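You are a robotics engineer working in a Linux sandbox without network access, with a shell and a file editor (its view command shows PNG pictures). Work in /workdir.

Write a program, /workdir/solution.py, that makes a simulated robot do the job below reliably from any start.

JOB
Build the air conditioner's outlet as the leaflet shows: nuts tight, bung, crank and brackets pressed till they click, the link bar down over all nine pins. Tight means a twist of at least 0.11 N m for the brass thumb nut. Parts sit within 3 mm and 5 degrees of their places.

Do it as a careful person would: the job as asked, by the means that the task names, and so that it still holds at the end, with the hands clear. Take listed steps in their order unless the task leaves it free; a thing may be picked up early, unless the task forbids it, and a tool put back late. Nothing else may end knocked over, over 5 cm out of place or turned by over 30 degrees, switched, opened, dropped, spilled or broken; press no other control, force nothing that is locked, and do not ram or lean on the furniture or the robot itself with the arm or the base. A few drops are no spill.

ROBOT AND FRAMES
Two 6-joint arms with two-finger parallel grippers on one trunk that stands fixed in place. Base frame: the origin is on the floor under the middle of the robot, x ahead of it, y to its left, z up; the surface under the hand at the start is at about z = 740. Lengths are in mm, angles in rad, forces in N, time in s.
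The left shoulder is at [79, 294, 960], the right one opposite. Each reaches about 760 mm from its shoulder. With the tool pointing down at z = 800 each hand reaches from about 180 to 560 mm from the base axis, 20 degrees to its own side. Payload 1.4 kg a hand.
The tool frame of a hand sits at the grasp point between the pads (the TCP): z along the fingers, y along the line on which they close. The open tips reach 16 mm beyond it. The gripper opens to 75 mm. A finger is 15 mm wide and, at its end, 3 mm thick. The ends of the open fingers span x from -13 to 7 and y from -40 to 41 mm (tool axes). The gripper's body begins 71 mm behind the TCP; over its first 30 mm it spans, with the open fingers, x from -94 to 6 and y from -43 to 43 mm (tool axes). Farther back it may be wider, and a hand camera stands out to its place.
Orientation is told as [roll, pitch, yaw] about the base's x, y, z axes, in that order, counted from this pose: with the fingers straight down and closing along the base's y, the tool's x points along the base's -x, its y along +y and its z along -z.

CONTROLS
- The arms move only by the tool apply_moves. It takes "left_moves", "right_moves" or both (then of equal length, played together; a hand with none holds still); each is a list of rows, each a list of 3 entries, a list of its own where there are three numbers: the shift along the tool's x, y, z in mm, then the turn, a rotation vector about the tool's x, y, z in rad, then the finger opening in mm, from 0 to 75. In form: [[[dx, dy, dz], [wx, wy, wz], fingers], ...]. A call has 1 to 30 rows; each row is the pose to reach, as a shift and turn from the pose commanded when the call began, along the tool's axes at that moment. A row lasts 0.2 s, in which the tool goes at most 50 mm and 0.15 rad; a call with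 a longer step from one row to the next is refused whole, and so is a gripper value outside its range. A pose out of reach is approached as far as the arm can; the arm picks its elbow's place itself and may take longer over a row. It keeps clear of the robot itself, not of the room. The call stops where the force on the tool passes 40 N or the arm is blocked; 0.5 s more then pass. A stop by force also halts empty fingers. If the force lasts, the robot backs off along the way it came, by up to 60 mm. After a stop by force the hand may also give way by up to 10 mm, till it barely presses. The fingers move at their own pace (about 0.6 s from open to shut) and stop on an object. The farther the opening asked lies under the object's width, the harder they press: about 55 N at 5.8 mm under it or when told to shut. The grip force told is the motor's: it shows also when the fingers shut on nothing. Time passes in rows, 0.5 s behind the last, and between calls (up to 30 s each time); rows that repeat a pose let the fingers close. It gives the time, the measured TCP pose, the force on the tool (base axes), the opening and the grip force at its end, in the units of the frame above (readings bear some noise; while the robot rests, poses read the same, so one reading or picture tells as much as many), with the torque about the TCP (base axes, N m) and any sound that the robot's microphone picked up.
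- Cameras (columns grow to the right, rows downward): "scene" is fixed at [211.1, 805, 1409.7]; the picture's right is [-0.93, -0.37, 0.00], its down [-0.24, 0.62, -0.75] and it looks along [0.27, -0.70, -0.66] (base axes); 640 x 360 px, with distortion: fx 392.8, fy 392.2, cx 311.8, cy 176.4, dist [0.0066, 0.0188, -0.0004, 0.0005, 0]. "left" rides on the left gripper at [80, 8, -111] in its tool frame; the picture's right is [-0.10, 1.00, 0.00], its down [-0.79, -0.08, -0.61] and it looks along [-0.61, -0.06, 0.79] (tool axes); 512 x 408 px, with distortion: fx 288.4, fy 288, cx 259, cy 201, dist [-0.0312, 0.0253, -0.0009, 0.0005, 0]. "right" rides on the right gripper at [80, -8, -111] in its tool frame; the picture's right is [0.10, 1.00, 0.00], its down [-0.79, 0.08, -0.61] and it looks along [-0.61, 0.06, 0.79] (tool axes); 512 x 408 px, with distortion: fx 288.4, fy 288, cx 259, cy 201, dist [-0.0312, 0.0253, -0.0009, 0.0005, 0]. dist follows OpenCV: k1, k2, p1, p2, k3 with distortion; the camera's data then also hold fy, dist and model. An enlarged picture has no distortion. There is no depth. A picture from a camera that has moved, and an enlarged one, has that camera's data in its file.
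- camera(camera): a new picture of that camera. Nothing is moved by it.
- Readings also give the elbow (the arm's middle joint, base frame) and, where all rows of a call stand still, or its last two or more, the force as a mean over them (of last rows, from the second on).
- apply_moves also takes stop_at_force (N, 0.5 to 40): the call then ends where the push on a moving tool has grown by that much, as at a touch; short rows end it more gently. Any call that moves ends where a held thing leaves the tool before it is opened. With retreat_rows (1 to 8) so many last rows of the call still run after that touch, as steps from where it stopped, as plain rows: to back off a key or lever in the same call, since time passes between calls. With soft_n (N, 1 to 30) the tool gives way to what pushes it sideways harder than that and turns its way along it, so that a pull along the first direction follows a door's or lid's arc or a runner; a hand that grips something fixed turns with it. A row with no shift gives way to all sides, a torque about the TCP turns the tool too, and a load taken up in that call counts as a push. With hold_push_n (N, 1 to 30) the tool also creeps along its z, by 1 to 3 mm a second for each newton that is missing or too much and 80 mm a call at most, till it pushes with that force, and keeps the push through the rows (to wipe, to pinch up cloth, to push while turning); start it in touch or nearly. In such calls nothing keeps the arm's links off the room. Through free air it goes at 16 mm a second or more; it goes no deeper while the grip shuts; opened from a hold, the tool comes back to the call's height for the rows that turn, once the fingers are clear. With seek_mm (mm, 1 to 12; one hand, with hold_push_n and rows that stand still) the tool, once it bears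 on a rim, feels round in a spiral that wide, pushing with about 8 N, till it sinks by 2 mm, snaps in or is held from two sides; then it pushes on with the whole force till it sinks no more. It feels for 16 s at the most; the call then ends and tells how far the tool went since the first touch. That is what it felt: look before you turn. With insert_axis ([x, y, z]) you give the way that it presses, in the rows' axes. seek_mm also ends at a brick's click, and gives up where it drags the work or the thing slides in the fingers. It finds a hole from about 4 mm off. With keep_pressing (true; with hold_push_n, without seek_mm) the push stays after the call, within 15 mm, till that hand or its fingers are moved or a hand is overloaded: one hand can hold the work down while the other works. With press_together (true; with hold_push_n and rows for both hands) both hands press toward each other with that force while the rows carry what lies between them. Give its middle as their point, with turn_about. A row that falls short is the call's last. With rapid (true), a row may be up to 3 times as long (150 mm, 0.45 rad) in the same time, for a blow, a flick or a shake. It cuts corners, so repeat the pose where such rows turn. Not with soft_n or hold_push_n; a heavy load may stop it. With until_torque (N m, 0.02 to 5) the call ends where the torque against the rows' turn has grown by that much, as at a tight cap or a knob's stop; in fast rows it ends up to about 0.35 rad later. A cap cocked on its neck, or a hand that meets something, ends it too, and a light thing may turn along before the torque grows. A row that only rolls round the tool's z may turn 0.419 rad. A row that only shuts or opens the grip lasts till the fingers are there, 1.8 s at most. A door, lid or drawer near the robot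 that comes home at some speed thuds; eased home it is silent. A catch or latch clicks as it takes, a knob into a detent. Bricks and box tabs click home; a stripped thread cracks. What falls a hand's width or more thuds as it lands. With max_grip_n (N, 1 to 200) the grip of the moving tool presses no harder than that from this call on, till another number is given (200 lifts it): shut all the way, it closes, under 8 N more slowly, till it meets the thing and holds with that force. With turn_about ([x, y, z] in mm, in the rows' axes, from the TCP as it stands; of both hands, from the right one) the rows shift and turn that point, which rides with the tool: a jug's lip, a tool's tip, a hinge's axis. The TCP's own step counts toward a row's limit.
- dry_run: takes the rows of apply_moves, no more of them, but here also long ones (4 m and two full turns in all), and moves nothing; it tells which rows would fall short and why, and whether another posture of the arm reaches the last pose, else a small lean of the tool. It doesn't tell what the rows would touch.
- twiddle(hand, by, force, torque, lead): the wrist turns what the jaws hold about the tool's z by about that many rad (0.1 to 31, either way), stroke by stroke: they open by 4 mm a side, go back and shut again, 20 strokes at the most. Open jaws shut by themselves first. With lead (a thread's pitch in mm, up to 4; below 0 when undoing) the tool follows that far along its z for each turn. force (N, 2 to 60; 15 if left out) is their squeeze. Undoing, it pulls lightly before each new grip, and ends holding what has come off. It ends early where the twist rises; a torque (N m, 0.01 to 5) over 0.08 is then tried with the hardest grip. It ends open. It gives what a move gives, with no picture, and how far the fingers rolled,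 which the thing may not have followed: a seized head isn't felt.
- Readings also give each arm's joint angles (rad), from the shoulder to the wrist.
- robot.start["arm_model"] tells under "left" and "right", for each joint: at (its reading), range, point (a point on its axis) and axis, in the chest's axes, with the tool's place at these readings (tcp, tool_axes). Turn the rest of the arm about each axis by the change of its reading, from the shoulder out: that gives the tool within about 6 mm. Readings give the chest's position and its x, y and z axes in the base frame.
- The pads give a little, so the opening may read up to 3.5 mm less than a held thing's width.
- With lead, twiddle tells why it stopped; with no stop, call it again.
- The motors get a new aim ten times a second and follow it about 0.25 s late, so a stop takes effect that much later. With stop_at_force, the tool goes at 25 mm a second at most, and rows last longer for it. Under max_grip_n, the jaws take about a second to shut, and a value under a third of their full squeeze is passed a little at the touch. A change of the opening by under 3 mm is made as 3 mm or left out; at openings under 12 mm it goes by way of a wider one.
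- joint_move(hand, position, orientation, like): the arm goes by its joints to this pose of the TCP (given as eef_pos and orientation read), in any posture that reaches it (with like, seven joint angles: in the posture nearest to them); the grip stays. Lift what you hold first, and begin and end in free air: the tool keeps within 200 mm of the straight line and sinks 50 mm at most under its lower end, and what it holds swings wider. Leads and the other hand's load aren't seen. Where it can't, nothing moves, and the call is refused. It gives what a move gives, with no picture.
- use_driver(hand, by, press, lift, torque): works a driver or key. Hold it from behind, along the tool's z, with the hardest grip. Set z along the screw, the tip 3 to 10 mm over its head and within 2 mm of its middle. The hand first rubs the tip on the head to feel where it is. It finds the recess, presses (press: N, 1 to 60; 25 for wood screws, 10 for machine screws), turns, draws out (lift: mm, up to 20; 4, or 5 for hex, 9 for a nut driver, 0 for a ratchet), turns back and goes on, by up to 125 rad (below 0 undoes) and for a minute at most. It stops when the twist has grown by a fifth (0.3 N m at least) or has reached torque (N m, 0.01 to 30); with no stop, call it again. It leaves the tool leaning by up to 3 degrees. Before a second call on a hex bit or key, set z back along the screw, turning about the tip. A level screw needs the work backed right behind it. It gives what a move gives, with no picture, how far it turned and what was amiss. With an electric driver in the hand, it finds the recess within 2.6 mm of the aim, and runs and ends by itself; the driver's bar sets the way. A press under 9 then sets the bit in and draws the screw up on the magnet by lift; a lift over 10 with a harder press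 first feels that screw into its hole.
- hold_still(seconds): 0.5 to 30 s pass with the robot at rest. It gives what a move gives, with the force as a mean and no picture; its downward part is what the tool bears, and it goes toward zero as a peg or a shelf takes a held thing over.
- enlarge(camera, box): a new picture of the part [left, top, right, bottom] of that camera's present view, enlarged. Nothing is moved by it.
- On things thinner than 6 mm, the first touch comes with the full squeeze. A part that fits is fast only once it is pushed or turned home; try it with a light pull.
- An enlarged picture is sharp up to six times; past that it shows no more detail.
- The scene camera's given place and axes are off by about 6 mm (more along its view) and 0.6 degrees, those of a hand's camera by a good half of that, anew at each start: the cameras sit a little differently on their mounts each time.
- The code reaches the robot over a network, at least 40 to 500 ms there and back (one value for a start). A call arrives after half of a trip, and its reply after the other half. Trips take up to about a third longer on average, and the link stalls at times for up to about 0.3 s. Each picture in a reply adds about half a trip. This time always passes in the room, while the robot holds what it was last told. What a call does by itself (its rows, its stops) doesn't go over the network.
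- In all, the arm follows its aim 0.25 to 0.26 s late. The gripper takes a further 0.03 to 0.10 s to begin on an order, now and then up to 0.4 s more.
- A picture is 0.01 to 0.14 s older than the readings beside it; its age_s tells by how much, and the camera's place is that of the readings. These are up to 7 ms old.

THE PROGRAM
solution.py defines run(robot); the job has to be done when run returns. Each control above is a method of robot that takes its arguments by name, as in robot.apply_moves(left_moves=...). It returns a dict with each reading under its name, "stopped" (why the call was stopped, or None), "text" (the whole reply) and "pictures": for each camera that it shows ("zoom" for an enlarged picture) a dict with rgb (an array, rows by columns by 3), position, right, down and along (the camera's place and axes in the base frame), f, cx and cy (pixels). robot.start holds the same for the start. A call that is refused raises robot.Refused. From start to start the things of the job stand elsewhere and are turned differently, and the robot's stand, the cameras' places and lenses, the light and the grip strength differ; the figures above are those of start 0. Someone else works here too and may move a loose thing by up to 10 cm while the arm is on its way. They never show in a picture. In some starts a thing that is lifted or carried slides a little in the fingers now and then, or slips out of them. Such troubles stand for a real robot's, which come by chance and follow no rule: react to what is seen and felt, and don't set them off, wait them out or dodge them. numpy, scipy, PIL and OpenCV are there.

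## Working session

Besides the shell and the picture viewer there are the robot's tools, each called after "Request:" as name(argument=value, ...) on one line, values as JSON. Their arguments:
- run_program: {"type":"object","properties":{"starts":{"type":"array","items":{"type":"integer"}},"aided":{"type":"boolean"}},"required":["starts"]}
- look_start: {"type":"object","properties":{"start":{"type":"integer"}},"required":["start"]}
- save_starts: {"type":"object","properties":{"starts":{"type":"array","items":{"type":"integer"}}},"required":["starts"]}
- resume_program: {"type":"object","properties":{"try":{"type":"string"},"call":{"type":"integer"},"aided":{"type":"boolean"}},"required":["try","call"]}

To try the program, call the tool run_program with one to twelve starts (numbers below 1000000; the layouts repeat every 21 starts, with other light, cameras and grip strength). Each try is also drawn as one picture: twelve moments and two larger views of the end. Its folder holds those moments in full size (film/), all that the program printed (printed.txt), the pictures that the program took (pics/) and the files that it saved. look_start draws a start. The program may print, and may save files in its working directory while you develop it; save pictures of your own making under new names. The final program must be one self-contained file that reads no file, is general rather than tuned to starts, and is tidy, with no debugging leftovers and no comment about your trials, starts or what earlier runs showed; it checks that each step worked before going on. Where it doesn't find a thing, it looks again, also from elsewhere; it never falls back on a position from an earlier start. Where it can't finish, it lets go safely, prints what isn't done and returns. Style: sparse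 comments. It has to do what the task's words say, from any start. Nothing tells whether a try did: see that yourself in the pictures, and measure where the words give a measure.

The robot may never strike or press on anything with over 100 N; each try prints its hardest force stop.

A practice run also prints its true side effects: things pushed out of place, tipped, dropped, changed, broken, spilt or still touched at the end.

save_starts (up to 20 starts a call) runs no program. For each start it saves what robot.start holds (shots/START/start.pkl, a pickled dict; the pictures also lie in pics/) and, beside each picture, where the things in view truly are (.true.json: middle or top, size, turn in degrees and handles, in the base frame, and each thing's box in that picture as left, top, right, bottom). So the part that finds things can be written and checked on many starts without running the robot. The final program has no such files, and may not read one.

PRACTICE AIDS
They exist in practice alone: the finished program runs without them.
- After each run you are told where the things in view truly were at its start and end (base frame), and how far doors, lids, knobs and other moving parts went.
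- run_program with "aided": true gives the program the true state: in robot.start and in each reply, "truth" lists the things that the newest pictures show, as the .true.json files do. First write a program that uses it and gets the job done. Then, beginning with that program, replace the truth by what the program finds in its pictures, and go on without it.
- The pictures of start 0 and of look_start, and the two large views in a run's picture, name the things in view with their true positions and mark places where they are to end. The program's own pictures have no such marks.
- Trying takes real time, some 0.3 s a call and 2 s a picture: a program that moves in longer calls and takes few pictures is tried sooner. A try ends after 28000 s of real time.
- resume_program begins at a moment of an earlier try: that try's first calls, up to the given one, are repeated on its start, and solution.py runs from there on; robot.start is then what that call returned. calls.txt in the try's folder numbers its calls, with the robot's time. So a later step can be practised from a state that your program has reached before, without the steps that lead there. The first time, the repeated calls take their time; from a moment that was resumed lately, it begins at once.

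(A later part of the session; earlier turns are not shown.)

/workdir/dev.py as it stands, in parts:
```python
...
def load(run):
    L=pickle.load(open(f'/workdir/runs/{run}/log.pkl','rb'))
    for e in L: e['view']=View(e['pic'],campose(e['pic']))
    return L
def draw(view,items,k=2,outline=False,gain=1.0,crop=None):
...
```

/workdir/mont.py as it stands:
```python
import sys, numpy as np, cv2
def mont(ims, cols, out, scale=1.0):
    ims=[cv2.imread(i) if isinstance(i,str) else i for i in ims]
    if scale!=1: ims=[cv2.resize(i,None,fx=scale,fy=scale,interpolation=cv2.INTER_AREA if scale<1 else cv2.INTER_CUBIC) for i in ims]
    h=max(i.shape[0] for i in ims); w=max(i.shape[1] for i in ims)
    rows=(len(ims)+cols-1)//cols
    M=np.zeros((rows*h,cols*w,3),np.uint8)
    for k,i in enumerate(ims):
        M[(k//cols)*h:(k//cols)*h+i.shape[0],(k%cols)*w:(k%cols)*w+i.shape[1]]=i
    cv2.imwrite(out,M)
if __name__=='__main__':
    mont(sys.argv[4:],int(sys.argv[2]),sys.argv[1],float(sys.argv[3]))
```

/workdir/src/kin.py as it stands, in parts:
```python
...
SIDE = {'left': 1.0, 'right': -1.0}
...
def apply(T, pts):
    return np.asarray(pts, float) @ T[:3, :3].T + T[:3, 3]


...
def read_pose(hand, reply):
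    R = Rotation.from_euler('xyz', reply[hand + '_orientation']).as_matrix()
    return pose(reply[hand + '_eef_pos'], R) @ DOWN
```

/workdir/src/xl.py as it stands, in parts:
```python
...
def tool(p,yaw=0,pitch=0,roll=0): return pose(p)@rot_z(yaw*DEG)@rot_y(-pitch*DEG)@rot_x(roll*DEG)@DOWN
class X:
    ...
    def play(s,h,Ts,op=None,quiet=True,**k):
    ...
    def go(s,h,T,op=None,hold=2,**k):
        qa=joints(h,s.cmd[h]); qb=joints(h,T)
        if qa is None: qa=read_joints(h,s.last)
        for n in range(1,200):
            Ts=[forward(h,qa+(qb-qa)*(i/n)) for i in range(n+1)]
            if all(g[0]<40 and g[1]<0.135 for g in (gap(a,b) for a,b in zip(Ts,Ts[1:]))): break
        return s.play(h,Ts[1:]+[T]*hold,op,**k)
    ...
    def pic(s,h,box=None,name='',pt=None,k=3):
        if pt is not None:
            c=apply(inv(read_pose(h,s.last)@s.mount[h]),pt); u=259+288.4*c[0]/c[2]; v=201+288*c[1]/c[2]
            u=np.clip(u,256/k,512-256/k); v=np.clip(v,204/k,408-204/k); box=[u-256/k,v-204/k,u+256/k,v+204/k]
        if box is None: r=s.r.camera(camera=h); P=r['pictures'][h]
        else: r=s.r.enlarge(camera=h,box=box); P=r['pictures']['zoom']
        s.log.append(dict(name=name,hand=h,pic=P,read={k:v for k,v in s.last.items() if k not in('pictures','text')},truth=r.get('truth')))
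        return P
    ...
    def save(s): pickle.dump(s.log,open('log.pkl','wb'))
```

View /workdir/v/a.png

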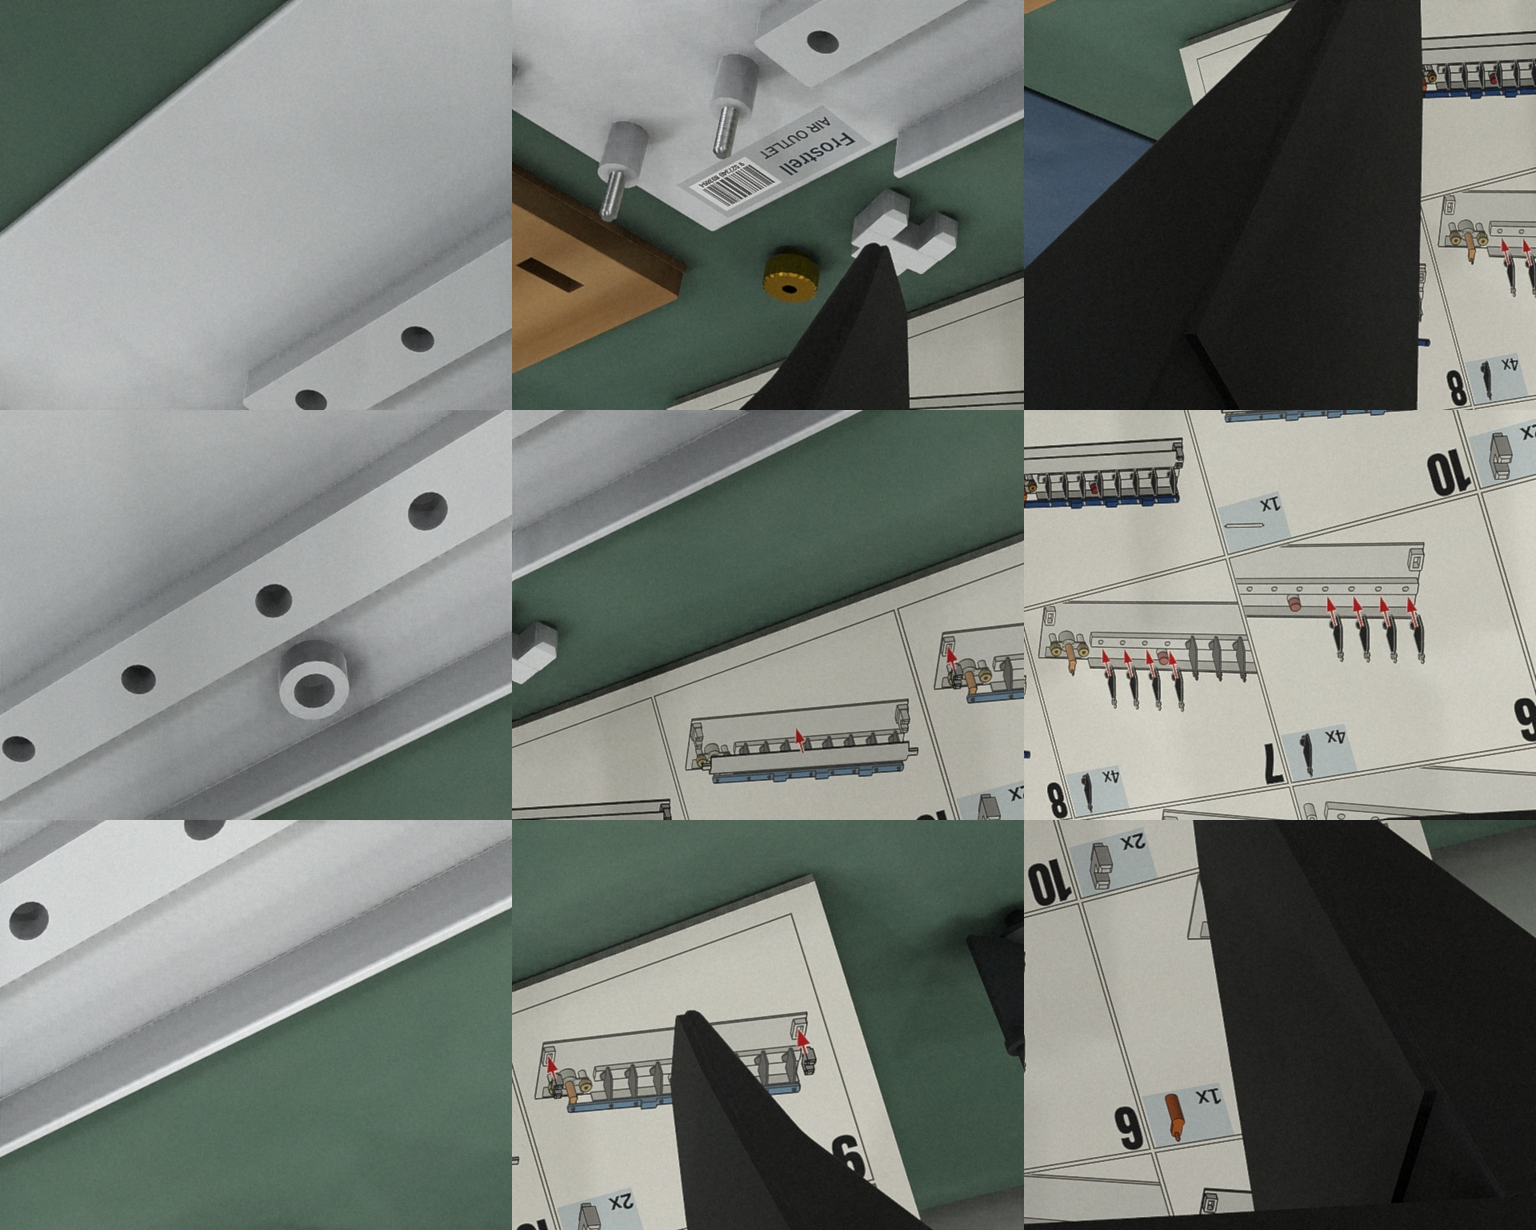

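```bash
cd /workdir; python - <<'E'
import json,glob
t=json.load(open(glob.glob('shots/0/pics/*scene*.true.json')[0]))
print(type(t), t.keys() if isinstance(t,dict) else len(t))
for x in (t if isinstance(t,list) else t.get('things',[])): print(x)
E
python - <<'E'
import pickle
for s in range(20):
    st=pickle.load(open(f'/workdir/shots/{s}/start.pkl','rb'))
    print(s,st['left_eef_pos'],st['right_eef_pos'],st['chest position'])
E
```

```text
<class 'dict'> dict_keys(['time_s', 'things'])
{'name': 'air outlet base', 'centre': [519.0, 47.0, 759.0], 'size': [410.0, 126.0, 38.0], 'yaw': -87.0, 'tilt': 0, 'foot_top_z': [740.0, 778.0], 'box': [256, 112, 341, 219]}
{'name': 'vane', 'centre': [681.0, 448.0, 774.0], 'size': [18.0, 47.0, 67.0], 'yaw': 61.0, 'tilt': 0, 'foot_top_z': [740.0, 807.0], 'box': [157, 237, 171, 260]}
{'name': 'vane', 'centre': [334.0, 307.0, 778.0], 'size': [18.0, 47.0, 67.0], 'yaw': -87.0, 'tilt': 0, 'foot_top_z': [745.0, 812.0], 'box': [335, 229, 357, 252]}
{'name': 'vane', 'centre': [277.0, 450.0, 774.0], 'size': [18.0, 47.0, 67.0], 'yaw': 156.0, 'tilt': 0, 'foot_top_z': [740.0, 807.0], 'box': [342, 296, 362, 327]}
{'name': 'vane', 'centre': [384.0, 417.0, 774.0], 'size': [18.0, 47.0, 67.0], 'yaw': -97.0, 'tilt': 0, 'foot_top_z': [740.0, 807.0], 'box': [291, 265, 313, 290]}
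{'name': 'vane', 'centre': [476.0, 422.0, 774.0], 'size': [18.0, 47.0, 67.0], 'yaw': 94.0, 'tilt': 0, 'foot_top_z': [740.0, 807.0], 'box': [247, 258, 271, 278]}
{'name': 'vane', 'centre': [270.0, 368.0, 774.0], 'size': [18.0, 47.0, 67.0], 'yaw': 17.0, 'tilt': 0, 'foot_top_z': [740.0, 807.0], 'box': [362, 265, 372, 294]}
{'name': 'vane', 'centre': [572.0, 362.0, 778.0], 'size': [18.0, 47.0, 67.0], 'yaw': -87.0, 'tilt': 0, 'foot_top_z': [745.0, 812.0], 'box': [219, 216, 242, 239]}
{'name': 'vane', 'centre': [730.0, 205.0, 774.0], 'size': [18.0, 47.0, 67.0], 'yaw': 142.0, 'tilt': 0, 'foot_top_z': [740.0, 807.0], 'box': [199, 156, 219, 179]}
{'name': 'swing motor', 'centre': [297.0, -333.0, 755.0], 'size': [66.0, 28.0, 31.0], 'yaw': -46.0, 'tilt': 0, 'foot_top_z': [740.0, 771.0], 'box': [413, 97, 426, 108]}
{'name': 'link bar', 'centre': [306.0, 65.0, 763.0], 'size': [360.0, 14.0, 11.0], 'yaw': -94.0, 'tilt': 0, 'foot_top_z': [758.0, 769.0], 'box': [359, 138, 408, 229]}
{'name': 'louvre', 'centre': [378.0, 60.0, 763.0], 'size': [406.0, 42.0, 10.0], 'yaw': -94.0, 'tilt': 0, 'foot_top_z': [758.0, 767.0], 'box': [321, 126, 389, 226]}
{'name': 'drain bung', 'centre': [480.0, -325.0, 749.0], 'size': [17.0, 17.0, 18.0], 'yaw': 137.0, 'tilt': 0, 'foot_top_z': [740.0, 758.0]}
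{'name': 'brass thumb nut', 'centre': [250.0, 75.0, 747.0], 'size': [20.0, 20.0, 14.0], 'yaw': -150.0, 'tilt': 0, 'foot_top_z': [740.0, 754.0], 'box': [403, 185, 412, 194]}
{'name': 'brass thumb nut', 'centre': [623.0, -145.0, 747.0], 'size': [20.0, 20.0, 14.0], 'yaw': 91.0, 'tilt': 0, 'foot_top_z': [740.0, 754.0], 'box': [298, 110, 304, 117]}
{'name': 'louvre bracket', 'centre': [627.0, -97.0, 746.0], 'size': [12.0, 30.0, 35.0], 'yaw': -72.0, 'tilt': 90, 'foot_top_z': [740.0, 752.0], 'box': [288, 119, 299, 127]}
0 [347.9, 187.6, 954.8] [346.0, -495.5, 952.5] [-0.1, 0.2, 960.2]
1 [243.5, 482.5, 1018.9] [309.5, -127.8, 1011.4] [0.0, -0.0, 959.9]
2 [270.4, 452.7, 993.0] [358.8, -165.0, 954.7] [0.3, -0.0, 960.1]
3 [282.8, 426.8, 979.4] [324.1, -225.7, 954.8] [-0.1, 0.0, 960.1]
4 [324.0, 80.7, 956.2] [332.5, -212.7, 955.9] [-0.1, 0.0, 960.0]
5 [324.9, 226.0, 955.6] [318.5, -102.9, 956.0] [-0.1, -0.0, 959.8]
6 [350.7, 185.1, 955.4] [260.0, -83.4, 1000.5] [0.1, -0.0, 960.0]
7 [294.9, 410.4, 979.5] [332.9, -259.0, 984.7] [-0.1, -0.1, 960.0]
8 [302.4, 255.3, 978.1] [294.0, -405.9, 952.6] [0.1, 0.0, 959.9]
9 [360.9, 287.8, 954.6] [286.3, -422.5, 972.6] [-0.3, 0.1, 960.0]
10 [310.4, 123.3, 954.8] [284.1, -175.4, 1004.7] [-0.0, -0.1, 960.1]
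11 [322.5, 229.4, 992.3] [297.0, -399.7, 980.3] [0.0, 0.1, 960.0]
12 [375.0, 214.3, 956.0] [261.0, -79.6, 986.0] [0.0, 0.0, 960.1]
13 [318.0, 102.7, 955.9] [296.2, -152.0, 1018.5] [-0.1, 0.1, 960.0]
14 [325.3, 224.5, 954.3] [270.9, -39.2, 955.0] [-0.2, 0.1, 960.0]
15 [304.0, 252.6, 987.2] [323.5, -81.0, 955.2] [0.2, 0.0, 960.1]
16 [297.7, 260.3, 954.5] [295.6, -403.7, 951.6] [0.1, 0.0, 959.9]
17 [222.5, 499.8, 972.7] [326.4, -76.2, 955.0] [0.0, -0.0, 960.1]
18 [260.9, 296.7, 987.6] [313.4, -350.6, 950.4] [-0.2, -0.1, 960.1]
19 [347.7, 186.8, 954.8] [344.2, -497.8, 953.9] [0.1, -0.0, 959.9]
```

```bash
cd /workdir; cat > src/x4.py <<'E'
def run(robot):
    x=X(robot)
    S=[(310,240,990,-40,0,0),(400,170,990,-80,-10,10),(480,40,1000,-50,20,20),(450,250,1000,-60,10,10),(420,440,1010,-80,-20,10),(370,320,980,120,0,-10),(460,390,990,110,-10,-10)]
    park=lambda h: tool([250,420*SIDE[h],980],30*SIDE[h])
    for h in sorted(SIDE,key=lambda h:abs(x.cmd[h][1,3])): x.go(h,park(h))
    for h,s in SIDE.items():
        x.go(h,tool([400,150*s,980],-10*s,10),75); x.pic(h,name='base')
        x.go(h,tool([440,100*s,900],-10*s,10),75)
        for op in (75,45,20,0):
            x.play(h,[x.cmd[h]]*5,op); x.pic(h,name='g%d'%op)
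            if op==75:
                for sg in (-1,1): x.pic(h,name='gz%d'%op,pt=apply(read_pose(h,x.last),(0,38*sg,4)),k=4)
            else: x.pic(h,name='gz%d'%op,pt=apply(read_pose(h,x.last),(0,0,4)),k=3)
        for p in S:
            x.go(h,tool([p[0],p[1]*s,p[2]],p[3]*s,p[4],p[5]*s),75,hold=3); x.pic(h,name='survey')
        x.go(h,park(h))
    x.save()
E
cat src/kin.py src/xl.py src/x4.py > solution.py
```

```text
(no output)
```

Request:
run_program(starts=[0,1,2,3,4,5,6,7,8,9], aided=true)

```text
start 0: the program ran to its end; ended at 103 s after 66 calls; force stops 0; side effects: none; picture: runs/008_start0/film.png
truly, at the start (base frame, mm): air outlet base middle [519.0, 47.0, 759.0], turned -87.0 degrees; vane middle [681.0, 448.0, 774.0], turned 61.0 degrees; vane middle [334.0, 307.0, 778.0], turned -87.0 degrees; vane middle [277.0, 450.0, 774.0], turned 156.0 degrees; vane middle [384.0, 417.0, 774.0], turned -97.0 degrees; vane middle [476.0, 422.0, 774.0], turned 94.0 degrees; vane middle [270.0, 368.0, 774.0], turned 17.0 degrees; vane middle [572.0, 362.0, 778.0], turned -87.0 degrees; vane middle [730.0, 205.0, 774.0], turned 142.0 degrees; swing motor middle [297.0, -333.0, 755.0], turned -46.0 degrees; link bar middle [306.0, 65.0, 763.0], turned -94.0 degrees; louvre middle [378.0, 60.0, 763.0], turned -94.0 degrees; drain bung middle [480.0, -325.0, 749.0], turned 137.0 degrees; brass thumb nut middle [250.0, 75.0, 747.0], turned -150.0 degrees; brass thumb nut middle [623.0, -145.0, 747.0], turned 91.0 degrees; louvre bracket middle [627.0, -97.0, 746.0], turned -72.0 degrees
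truly, at the end (base frame, mm): air outlet base middle [519.0, 47.0, 759.0], turned -87.0 degrees; vane middle [681.0, 448.0, 774.0], turned 61.0 degrees; vane middle [334.0, 307.0, 778.0], turned -87.0 degrees; vane middle [277.0, 450.0, 774.0], turned 156.0 degrees; vane middle [384.0, 417.0, 774.0], turned -97.0 degrees; vane middle [476.0, 422.0, 774.0], turned 94.0 degrees; vane middle [270.0, 368.0, 774.0], turned 17.0 degrees; vane middle [572.0, 362.0, 778.0], turned -87.0 degrees; vane middle [730.0, 205.0, 774.0], turned 142.0 degrees; swing motor middle [297.0, -333.0, 755.0], turned -46.0 degrees; link bar middle [306.0, 65.0, 763.0], turned -94.0 degrees; louvre middle [378.0, 60.0, 763.0], turned -94.0 degrees; drain bung middle [480.0, -325.0, 749.0], turned 137.0 degrees; brass thumb nut middle [250.0, 75.0, 747.0], turned -150.0 degrees; brass thumb nut middle [623.0, -145.0, 747.0], turned 91.0 degrees; louvre bracket middle [607.0, -339.0, 746.0], turned 165.0 degrees

start 1: the program ran to its end; ended at 85 s after 66 calls; force stops 0; side effects: none; picture: runs/008_start1/film.png
truly, at the start (base frame, mm): air outlet base middle [476.0, 100.0, 759.0], turned -90.0 degrees; vane middle [197.0, 376.0, 774.0], turned 48.0 degrees; vane middle [263.0, 511.0, 774.0], turned -168.0 degrees; vane middle [408.0, 532.0, 774.0], turned -53.0 degrees; vane middle [594.0, 266.0, 774.0], turned 128.0 degrees; vane middle [473.0, 544.0, 774.0], turned -166.0 degrees; vane middle [325.0, 531.0, 774.0], turned 13.0 degrees; vane middle [612.0, 364.0, 774.0], turned -116.0 degrees; vane middle [518.0, 378.0, 778.0], turned -90.0 degrees; swing motor middle [591.0, -148.0, 755.0], turned -120.0 degrees; link bar middle [283.0, 106.0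, 763.0], turned -88.0 degrees; louvre middle [356.0, 109.0, 763.0], turned -88.0 degrees; drain bung middle [399.0, -277.0, 749.0], turned -98.0 degrees; brass thumb nut middle [481.0, -186.0, 762.0], turned 169.0 degrees; brass thumb nut middle [311.0, -156.0, 762.0], turned -171.0 degrees; louvre bracket middle [302.0, -291.0, 746.0], turned 61.0 degrees
truly, at the end (base frame, mm): air outlet base middle [476.0, 100.0, 759.0], turned -90.0 degrees; vane middle [197.0, 376.0, 774.0], turned 48.0 degrees; vane middle [263.0, 511.0, 774.0], turned -168.0 degrees; vane middle [408.0, 532.0, 774.0], turned -53.0 degrees; vane middle [594.0, 266.0, 774.0], turned 128.0 degrees; vane middle [473.0, 544.0, 774.0], turned -166.0 degrees; vane middle [325.0, 531.0, 774.0], turned 13.0 degrees; vane middle [612.0, 364.0, 774.0], turned -116.0 degrees; vane middle [518.0, 378.0, 778.0], turned -90.0 degrees; swing motor middle [591.0, -148.0, 755.0], turned -120.0 degrees; link bar middle [283.0, 106.0, 763.0], turned -88.0 degrees; louvre middle [356.0, 109.0, 763.0], turned -88.0 degrees; drain bung middle [399.0, -277.0, 749.0], turned -98.0 degrees; brass thumb nut middle [481.0, -186.0, 762.0], turned 169.0 degrees; brass thumb nut middle [311.0, -156.0, 762.0], turned -171.0 degrees; louvre bracket middle [302.0, -291.0, 746.0], turned 61.0 degrees

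start 2: the program ran to its end; ended at 89 s after 66 calls; force stops 0; side effects: none; picture: runs/008_start2/film.png
truly, at the start (base frame, mm): air outlet base middle [692.0, 9.0, 759.0], turned -88.0 degrees; vane middle [386.0, 426.0, 774.0], turned 165.0 degrees; vane middle [525.0, 424.0, 774.0], turned -178.0 degrees; vane middle [507.0, 312.0, 778.0], turned -90.0 degrees; vane middle [376.0, 169.0, 774.0], turned -1.0 degrees; vane middle [588.0, 457.0, 774.0], turned -145.0 degrees; vane middle [587.0, 268.0, 778.0], turned -90.0 degrees; vane middle [736.0, 374.0, 774.0], turned -29.0 degrees; vane middle [600.0, 390.0, 774.0], turned -94.0 degrees; swing motor middle [371.0, -322.0, 755.0], turned -103.0 degrees; link bar middle [446.0, 32.0, 763.0], turned -99.0 degrees; louvre middle [518.0, 20.0, 763.0], turned -99.0 degrees; drain bung middle [370.0, -388.0, 749.0], turned 72.0 degrees; brass thumb nut middle [711.0, -373.0, 747.0], turned -154.0 degrees; brass thumb nut middle [427.0, -233.0, 747.0], turned 8.0 degrees; louvre bracket middle [753.0, -269.0, 746.0], turned 0.0 degrees
truly, at the end (base frame, mm): air outlet base middle [692.0, 9.0, 759.0], turned -88.0 degrees; vane middle [386.0, 426.0, 774.0], turned 165.0 degrees; vane middle [525.0, 424.0, 774.0], turned -178.0 degrees; vane middle [507.0, 312.0, 778.0], turned -90.0 degrees; vane middle [588.0, 457.0, 774.0], turned -145.0 degrees; vane middle [587.0, 268.0, 778.0], turned -90.0 degrees; vane middle [736.0, 374.0, 774.0], turned -29.0 degrees; vane middle [600.0, 390.0, 774.0], turned -94.0 degrees; swing motor middle [371.0, -322.0, 755.0], turned -103.0 degrees; link bar middle [446.0, 32.0, 763.0], turned -99.0 degrees; louvre middle [518.0, 20.0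, 763.0], turned -99.0 degrees; drain bung middle [370.0, -388.0, 749.0], turned 72.0 degrees; brass thumb nut middle [711.0, -373.0, 747.0], turned -154.0 degrees; brass thumb nut middle [427.0, -233.0, 747.0], turned 8.0 degrees; louvre bracket middle [753.0, -269.0, 746.0], turned 0.0 degrees; louvre bracket middle [529.0, -390.0, 746.0], turned -82.0 degrees

start 3: the program ran to its end; ended at 85 s after 66 calls; force stops 0; side effects: none; picture: runs/008_start3/film.png
truly, at the start (base frame, mm): air outlet base middle [575.0, -40.0, 759.0], turned -94.0 degrees; vane middle [292.0, 194.0, 774.0], turned -140.0 degrees; vane middle [313.0, 90.0, 774.0], turned 6.0 degrees; vane middle [755.0, 256.0, 774.0], turned -5.0 degrees; vane middle [706.0, 58.0, 774.0], turned 5.0 degrees; vane middle [377.0, 409.0, 774.0], turned 122.0 degrees; vane middle [442.0, 355.0, 774.0], turned 31.0 degrees; vane middle [510.0, 352.0, 774.0], turned -61.0 degrees; swing motor middle [704.0, -170.0, 755.0], turned -70.0 degrees; link bar middle [366.0, -50.0, 763.0], turned -90.0 degrees; louvre middle [439.0, -50.0, 763.0], turned -90.0 degrees; drain bung middle [356.0, -435.0, 749.0], turned 20.0 degrees; brass thumb nut middle [329.0, -150.0, 747.0], turned -83.0 degrees; brass thumb nut middle [507.0, -401.0, 749.0], turned 1.0 degrees; louvre bracket middle [782.0, -372.0, 746.0], turned -141.0 degrees; louvre bracket middle [483.0, -442.0, 746.0], turned -148.0 degrees
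truly, at the end (base frame, mm): air outlet base middle [575.0, -40.0, 759.0], turned -94.0 degrees; vane middle [292.0, 194.0, 774.0], turned -140.0 degrees; vane middle [313.0, 90.0, 774.0], turned 6.0 degrees; vane middle [706.0, 58.0, 774.0], turned 5.0 degrees; vane middle [377.0, 409.0, 774.0], turned 122.0 degrees; vane middle [442.0, 355.0, 774.0], turned 31.0 degrees; vane middle [510.0, 352.0, 774.0], turned -61.0 degrees; swing motor middle [704.0, -170.0, 755.0], turned -70.0 degrees; link bar middle [366.0, -50.0, 763.0], turned -90.0 degrees; louvre middle [439.0, -50.0, 763.0], turned -90.0 degrees; drain bung middle [356.0, -435.0, 749.0], turned 20.0 degrees; brass thumb nut middle [329.0, -150.0, 747.0], turned -83.0 degrees; brass thumb nut middle [507.0, -401.0, 749.0], turned 1.0 degrees; louvre bracket middle [782.0, -372.0, 746.0], turned -141.0 degrees; louvre bracket middle [483.0, -442.0, 746.0], turned -148.0 degrees; crank middle [312.0, -246.0, 746.0], turned -94.0 degrees

start 4: the program ran to its end; ended at 91 s after 66 calls; force stops 0; side effects: none; picture: runs/008_start4/film.png
truly, at the start (base frame, mm): air outlet base middle [547.0, -62.0, 759.0], turned 91.0 degrees; vane middle [338.0, 255.0, 778.0], turned -86.0 degrees; vane middle [341.0, 211.0, 778.0], turned -86.0 degrees; vane middle [379.0, 394.0, 774.0], turned -29.0 degrees; vane middle [267.0, 228.0, 774.0], turned -162.0 degrees; vane middle [462.0, 343.0, 774.0], turned 102.0 degrees; vane middle [272.0, 44.0, 774.0], turned 157.0 degrees; vane middle [679.0, -64.0, 774.0], turned 1.0 degrees; vane middle [727.0, 212.0, 774.0], turned -137.0 degrees; swing motor middle [650.0, -356.0, 755.0], turned -175.0 degrees; link bar middle [343.0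, -79.0, 763.0], turned -85.0 degrees; louvre middle [416.0, -73.0, 763.0], turned -85.0 degrees; drain bung middle [271.0, -333.0, 749.0], turned 113.0 degrees; brass thumb nut middle [352.0, -464.0, 747.0], turned 1.0 degrees; brass thumb nut middle [361.0, -316.0, 762.0], turned 147.0 degrees; louvre bracket middle [492.0, -350.0, 762.0], turned -7.0 degrees
truly, at the end (base frame, mm): air outlet base middle [547.0, -62.0, 759.0], turned 91.0 degrees; vane middle [338.0, 255.0, 778.0], turned -86.0 degrees; vane middle [341.0, 211.0, 778.0], turned -86.0 degrees; vane middle [379.0, 394.0, 774.0], turned -29.0 degrees; vane middle [267.0, 228.0, 774.0], turned -162.0 degrees; vane middle [462.0, 343.0, 774.0], turned 102.0 degrees; vane middle [272.0, 44.0, 774.0], turned 157.0 degrees; vane middle [679.0, -64.0, 774.0], turned 1.0 degrees; vane middle [727.0, 212.0, 774.0], turned -137.0 degrees; swing motor middle [650.0, -356.0, 755.0], turned -175.0 degrees; link bar middle [343.0, -79.0, 763.0], turned -85.0 degrees; louvre middle [416.0, -73.0, 763.0], turned -85.0 degrees; drain bung middle [271.0, -333.0, 749.0], turned 113.0 degrees; brass thumb nut middle [352.0, -464.0, 747.0], turned 1.0 degrees; brass thumb nut middle [361.0, -316.0, 762.0], turned 147.0 degrees; louvre bracket middle [492.0, -350.0, 762.0], turned -7.0 degrees

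start 5: the program ran to its end; ended at 85 s after 66 calls; force stops 0; side effects: none; picture: runs/008_start5/film.png
truly, at the start (base frame, mm): air outlet base middle [501.0, 59.0, 759.0], turned -96.0 degrees; vane middle [309.0, 457.0, 774.0], turned -47.0 degrees; vane middle [201.0, 201.0, 774.0], turned 0.0 degrees; vane middle [251.0, 260.0, 774.0], turned -79.0 degrees; vane middle [586.0, 436.0, 774.0], turned -81.0 degrees; vane middle [222.0, 460.0, 774.0], turned -19.0 degrees; vane middle [441.0, 462.0, 774.0], turned 143.0 degrees; vane middle [517.0, 362.0, 778.0], turned -90.0 degrees; vane middle [517.0, 318.0, 778.0], turned -90.0 degrees; swing motor middle [296.0, -328.0, 755.0], turned 31.0 degrees; link bar middle [252.0, 29.0, 763.0], turned -88.0 degrees; louvre middle [325.0, 32.0, 763.0], turned -88.0 degrees; drain bung middle [205.0, -94.0, 749.0], turned 86.0 degrees; brass thumb nut middle [588.0, -261.0, 747.0], turned -126.0 degrees; brass thumb nut middle [434.0, -314.0, 747.0], turned 134.0 degrees; louvre bracket middle [379.0, -170.0, 746.0], turned 110.0 degrees
truly, at the end (base frame, mm): air outlet base middle [501.0, 59.0, 759.0], turned -96.0 degrees; vane middle [309.0, 457.0, 774.0], turned -47.0 degrees; vane middle [251.0, 260.0, 774.0], turned -79.0 degrees; vane middle [586.0, 436.0, 774.0], turned -81.0 degrees; vane middle [222.0, 460.0, 774.0], turned -19.0 degrees; vane middle [441.0, 462.0, 774.0], turned 143.0 degrees; vane middle [517.0, 362.0, 778.0], turned -90.0 degrees; vane middle [517.0, 318.0, 778.0], turned -90.0 degrees; swing motor middle [296.0, -328.0, 755.0], turned 31.0 degrees; link bar middle [252.0, 29.0, 763.0], turned -88.0 degrees; louvre middle [325.0, 32.0, 763.0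], turned -88.0 degrees; drain bung middle [205.0, -94.0, 749.0], turned 86.0 degrees; brass thumb nut middle [588.0, -261.0, 747.0], turned -126.0 degrees; brass thumb nut middle [434.0, -314.0, 747.0], turned 134.0 degrees; louvre bracket middle [379.0, -170.0, 746.0], turned 110.0 degrees; louvre bracket middle [552.0, -335.0, 746.0], turned -138.0 degrees

start 6: the program ran to its end; ended at 81 s after 66 calls; force stops 0; side effects: none; picture: runs/008_start6/film.png
truly, at the start (base frame, mm): air outlet base middle [503.0, -26.0, 759.0], turned -90.0 degrees; vane middle [260.0, 269.0, 774.0], turned 151.0 degrees; vane middle [313.0, 402.0, 774.0], turned 60.0 degrees; vane middle [432.0, 423.0, 774.0], turned -72.0 degrees; vane middle [518.0, 440.0, 774.0], turned 50.0 degrees; vane middle [497.0, 379.0, 774.0], turned 102.0 degrees; vane middle [611.0, 167.0, 774.0], turned 26.0 degrees; vane middle [626.0, -41.0, 774.0], turned -29.0 degrees; vane middle [607.0, 433.0, 774.0], turned 110.0 degrees; swing motor middle [627.0, -125.0, 755.0], turned 55.0 degrees; link bar middle [289.0, 17.0, 763.0], turned -89.0 degrees; louvre middle [362.0, 18.0, 763.0], turned -89.0 degrees; drain bung middle [304.0, -211.0, 749.0], turned -128.0 degrees; brass thumb nut middle [391.0, -251.0, 747.0], turned -124.0 degrees; brass thumb nut middle [385.0, -410.0, 747.0], turned 50.0 degrees; louvre bracket middle [642.0, -274.0, 746.0], turned 94.0 degrees
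truly, at the end (base frame, mm): air outlet base middle [503.0, -26.0, 759.0], turned -90.0 degrees; vane middle [260.0, 269.0, 774.0], turned 151.0 degrees; vane middle [313.0, 402.0, 774.0], turned 60.0 degrees; vane middle [432.0, 423.0, 774.0], turned -72.0 degrees; vane middle [518.0, 440.0, 774.0], turned 50.0 degrees; vane middle [497.0, 379.0, 774.0], turned 102.0 degrees; vane middle [611.0, 167.0, 774.0], turned 26.0 degrees; vane middle [626.0, -41.0, 774.0], turned -29.0 degrees; vane middle [607.0, 433.0, 774.0], turned 110.0 degrees; swing motor middle [627.0, -125.0, 755.0], turned 55.0 degrees; link bar middle [289.0, 17.0, 763.0], turned -89.0 degrees; louvre middle [362.0, 18.0, 763.0], turned -89.0 degrees; drain bung middle [304.0, -211.0, 749.0], turned -128.0 degrees; brass thumb nut middle [391.0, -251.0, 747.0], turned -124.0 degrees; brass thumb nut middle [385.0, -410.0, 747.0], turned 50.0 degrees; louvre bracket middle [642.0, -274.0, 746.0], turned 94.0 degrees

start 7: the program ran to its end; ended at 87 s after 66 calls; force stops 0; side effects: none; picture: runs/008_start7/film.png
truly, at the start (base frame, mm): air outlet base middle [568.0, -46.0, 759.0], turned -87.0 degrees; vane middle [404.0, 324.0, 774.0], turned 67.0 degrees; vane middle [667.0, 47.0, 774.0], turned -178.0 degrees; vane middle [457.0, 262.0, 778.0], turned -90.0 degrees; vane middle [313.0, -6.0, 774.0], turned 141.0 degrees; vane middle [689.0, 326.0, 774.0], turned -106.0 degrees; vane middle [576.0, 351.0, 774.0], turned 130.0 degrees; vane middle [617.0, 218.0, 778.0], turned -90.0 degrees; swing motor middle [309.0, -191.0, 755.0], turned 97.0 degrees; link bar middle [366.0, -50.0, 763.0], turned -90.0 degrees; louvre middle [439.0, -50.0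, 763.0], turned -90.0 degrees; drain bung middle [445.0, -424.0, 749.0], turned 169.0 degrees; brass thumb nut middle [435.0, -279.0, 749.0], turned 178.0 degrees; brass thumb nut middle [685.0, -258.0, 747.0], turned -151.0 degrees; louvre bracket middle [322.0, -360.0, 746.0], turned 53.0 degrees; louvre bracket middle [373.0, -429.0, 746.0], turned -148.0 degrees
truly, at the end (base frame, mm): air outlet base middle [568.0, -46.0, 759.0], turned -87.0 degrees; vane middle [404.0, 324.0, 774.0], turned 67.0 degrees; vane middle [667.0, 47.0, 774.0], turned -178.0 degrees; vane middle [457.0, 262.0, 778.0], turned -90.0 degrees; vane middle [313.0, -6.0, 774.0], turned 141.0 degrees; vane middle [689.0, 326.0, 774.0], turned -106.0 degrees; vane middle [295.0, 60.0, 774.0], turned 58.0 degrees; vane middle [576.0, 351.0, 774.0], turned 130.0 degrees; vane middle [617.0, 218.0, 778.0], turned -90.0 degrees; swing motor middle [309.0, -191.0, 755.0], turned 97.0 degrees; link bar middle [366.0, -50.0, 763.0], turned -90.0 degrees; louvre middle [439.0, -50.0, 763.0], turned -90.0 degrees; drain bung middle [445.0, -424.0, 749.0], turned 169.0 degrees; brass thumb nut middle [435.0, -279.0, 749.0], turned 178.0 degrees; brass thumb nut middle [685.0, -258.0, 747.0], turned -151.0 degrees; louvre bracket middle [322.0, -360.0, 746.0], turned 53.0 degrees

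start 8: the program ran to its end; ended at 97 s after 66 calls; force stops 0; side effects: none; picture: runs/008_start8/film.png
truly, at the start (base frame, mm): air outlet base middle [472.0, 30.0, 759.0], turned -88.0 degrees; vane middle [272.0, 462.0, 774.0], turned -134.0 degrees; vane middle [217.0, 97.0, 774.0], turned 12.0 degrees; vane middle [582.0, 216.0, 774.0], turned -162.0 degrees; vane middle [342.0, 466.0, 774.0], turned -168.0 degrees; vane middle [604.0, 457.0, 774.0], turned -149.0 degrees; vane middle [535.0, 457.0, 774.0], turned -161.0 degrees; vane middle [215.0, 218.0, 774.0], turned -11.0 degrees; vane middle [610.0, 360.0, 774.0], turned 152.0 degrees; swing motor middle [234.0, -189.0, 755.0], turned 165.0 degrees; link bar middle [266.0, 50.0, 763.0], turned -90.0 degrees; louvre middle [339.0, 50.0, 763.0], turned -90.0 degrees; drain bung middle [570.0, -57.0, 749.0], turned -141.0 degrees; brass thumb nut middle [587.0, -8.0, 747.0], turned -6.0 degrees; brass thumb nut middle [471.0, -210.0, 762.0], turned -104.0 degrees; louvre bracket middle [240.0, -349.0, 746.0], turned 114.0 degrees
truly, at the end (base frame, mm): air outlet base middle [472.0, 30.0, 759.0], turned -88.0 degrees; vane middle [272.0, 462.0, 774.0], turned -134.0 degrees; vane middle [217.0, 97.0, 774.0], turned 12.0 degrees; vane middle [582.0, 216.0, 774.0], turned -162.0 degrees; vane middle [342.0, 466.0, 774.0], turned -168.0 degrees; vane middle [604.0, 457.0, 774.0], turned -149.0 degrees; vane middle [535.0, 457.0, 774.0], turned -161.0 degrees; vane middle [215.0, 218.0, 774.0], turned -11.0 degrees; vane middle [610.0, 360.0, 774.0], turned 152.0 degrees; swing motor middle [234.0, -189.0, 755.0], turned 165.0 degrees; link bar middle [266.0,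 50.0, 763.0], turned -90.0 degrees; louvre middle [339.0, 50.0, 763.0], turned -90.0 degrees; drain bung middle [570.0, -57.0, 749.0], turned -141.0 degrees; brass thumb nut middle [587.0, -8.0, 747.0], turned -6.0 degrees; brass thumb nut middle [471.0, -210.0, 762.0], turned -104.0 degrees; louvre bracket middle [240.0, -349.0, 746.0], turned 114.0 degrees

start 9: the program ran to its end; ended at 77 s after 66 calls; force stops 0; side effects: none; picture: runs/008_start9/film.png
truly, at the start (base frame, mm): air outlet base middle [509.0, 117.0, 759.0], turned -90.0 degrees; vane middle [510.0, 530.0, 774.0], turned -155.0 degrees; vane middle [435.0, 524.0, 774.0], turned -8.0 degrees; vane middle [355.0, 547.0, 774.0], turned 132.0 degrees; vane middle [694.0, 414.0, 774.0], turned -8.0 degrees; vane middle [488.0, 416.0, 778.0], turned -91.0 degrees; vane middle [588.0, 510.0, 774.0], turned -103.0 degrees; vane middle [568.0, 414.0, 778.0], turned -91.0 degrees; vane middle [567.0, 370.0, 778.0], turned -91.0 degrees; swing motor middle [674.0, -161.0, 755.0], turned -125.0 degrees; link bar middle [287.0, 71.0, 763.0], turned -92.0 degrees; louvre middle [360.0, 69.0, 763.0], turned -92.0 degrees; drain bung middle [251.0, -218.0, 749.0], turned 37.0 degrees; brass thumb nut middle [620.0, -40.0, 747.0], turned 145.0 degrees; brass thumb nut middle [532.0, -310.0, 747.0], turned 175.0 degrees; louvre bracket middle [475.0, -123.0, 746.0], turned 177.0 degrees
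truly, at the end (base frame, mm): air outlet base middle [509.0, 117.0, 759.0], turned -90.0 degrees; vane middle [510.0, 530.0, 774.0], turned -155.0 degrees; vane middle [435.0, 524.0, 774.0], turned -8.0 degrees; vane middle [355.0, 547.0, 774.0], turned 132.0 degrees; vane middle [694.0, 414.0, 774.0], turned -8.0 degrees; vane middle [488.0, 416.0, 778.0], turned -91.0 degrees; vane middle [588.0, 510.0, 774.0], turned -103.0 degrees; vane middle [568.0, 414.0, 778.0], turned -91.0 degrees; vane middle [567.0, 370.0, 778.0], turned -91.0 degrees; swing motor middle [674.0, -161.0, 755.0], turned -125.0 degrees; link bar middle [287.0, 71.0, 763.0], turned -92.0 degrees; louvre middle [360.0, 69.0, 763.0], turned -92.0 degrees; drain bung middle [251.0, -218.0, 749.0], turned 37.0 degrees; brass thumb nut middle [620.0, -40.0, 747.0], turned 145.0 degrees; brass thumb nut middle [532.0, -310.0, 747.0], turned 175.0 degrees; louvre bracket middle [475.0, -123.0, 746.0], turned 177.0 degrees
```

```bash
cd /workdir; python - <<'E'
from dev import *
L=load('008_start0')
print([ (i,e['name']) for i,e in enumerate(L)])
mont([draw(L[i]['view'],[],1,gain=1.5) for i in range(0,10)],4,'v/a.png',0.75)
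E
```

```text
[(0, 'base'), (1, 'g75'), (2, 'gz75'), (3, 'gz75'), (4, 'g45'), (5, 'gz45'), (6, 'g20'), (7, 'gz20'), (8, 'g0'), (9, 'gz0'), (10, 'survey'), (11, 'survey'), (12, 'survey'), (13, 'survey'), (14, 'survey'), (15, 'survey'), (16, 'survey'), (17, 'base'), (18, 'g75'), (19, 'gz75'), (20, 'gz75'), (21, 'g45'), (22, 'gz45'), (23, 'g20'), (24, 'gz20'), (25, 'g0'), (26, 'gz0'), (27, 'survey'), (28, 'survey'), (29, 'survey'), (30, 'survey'), (31, 'survey'), (32, 'survey'), (33, 'survey')]
```

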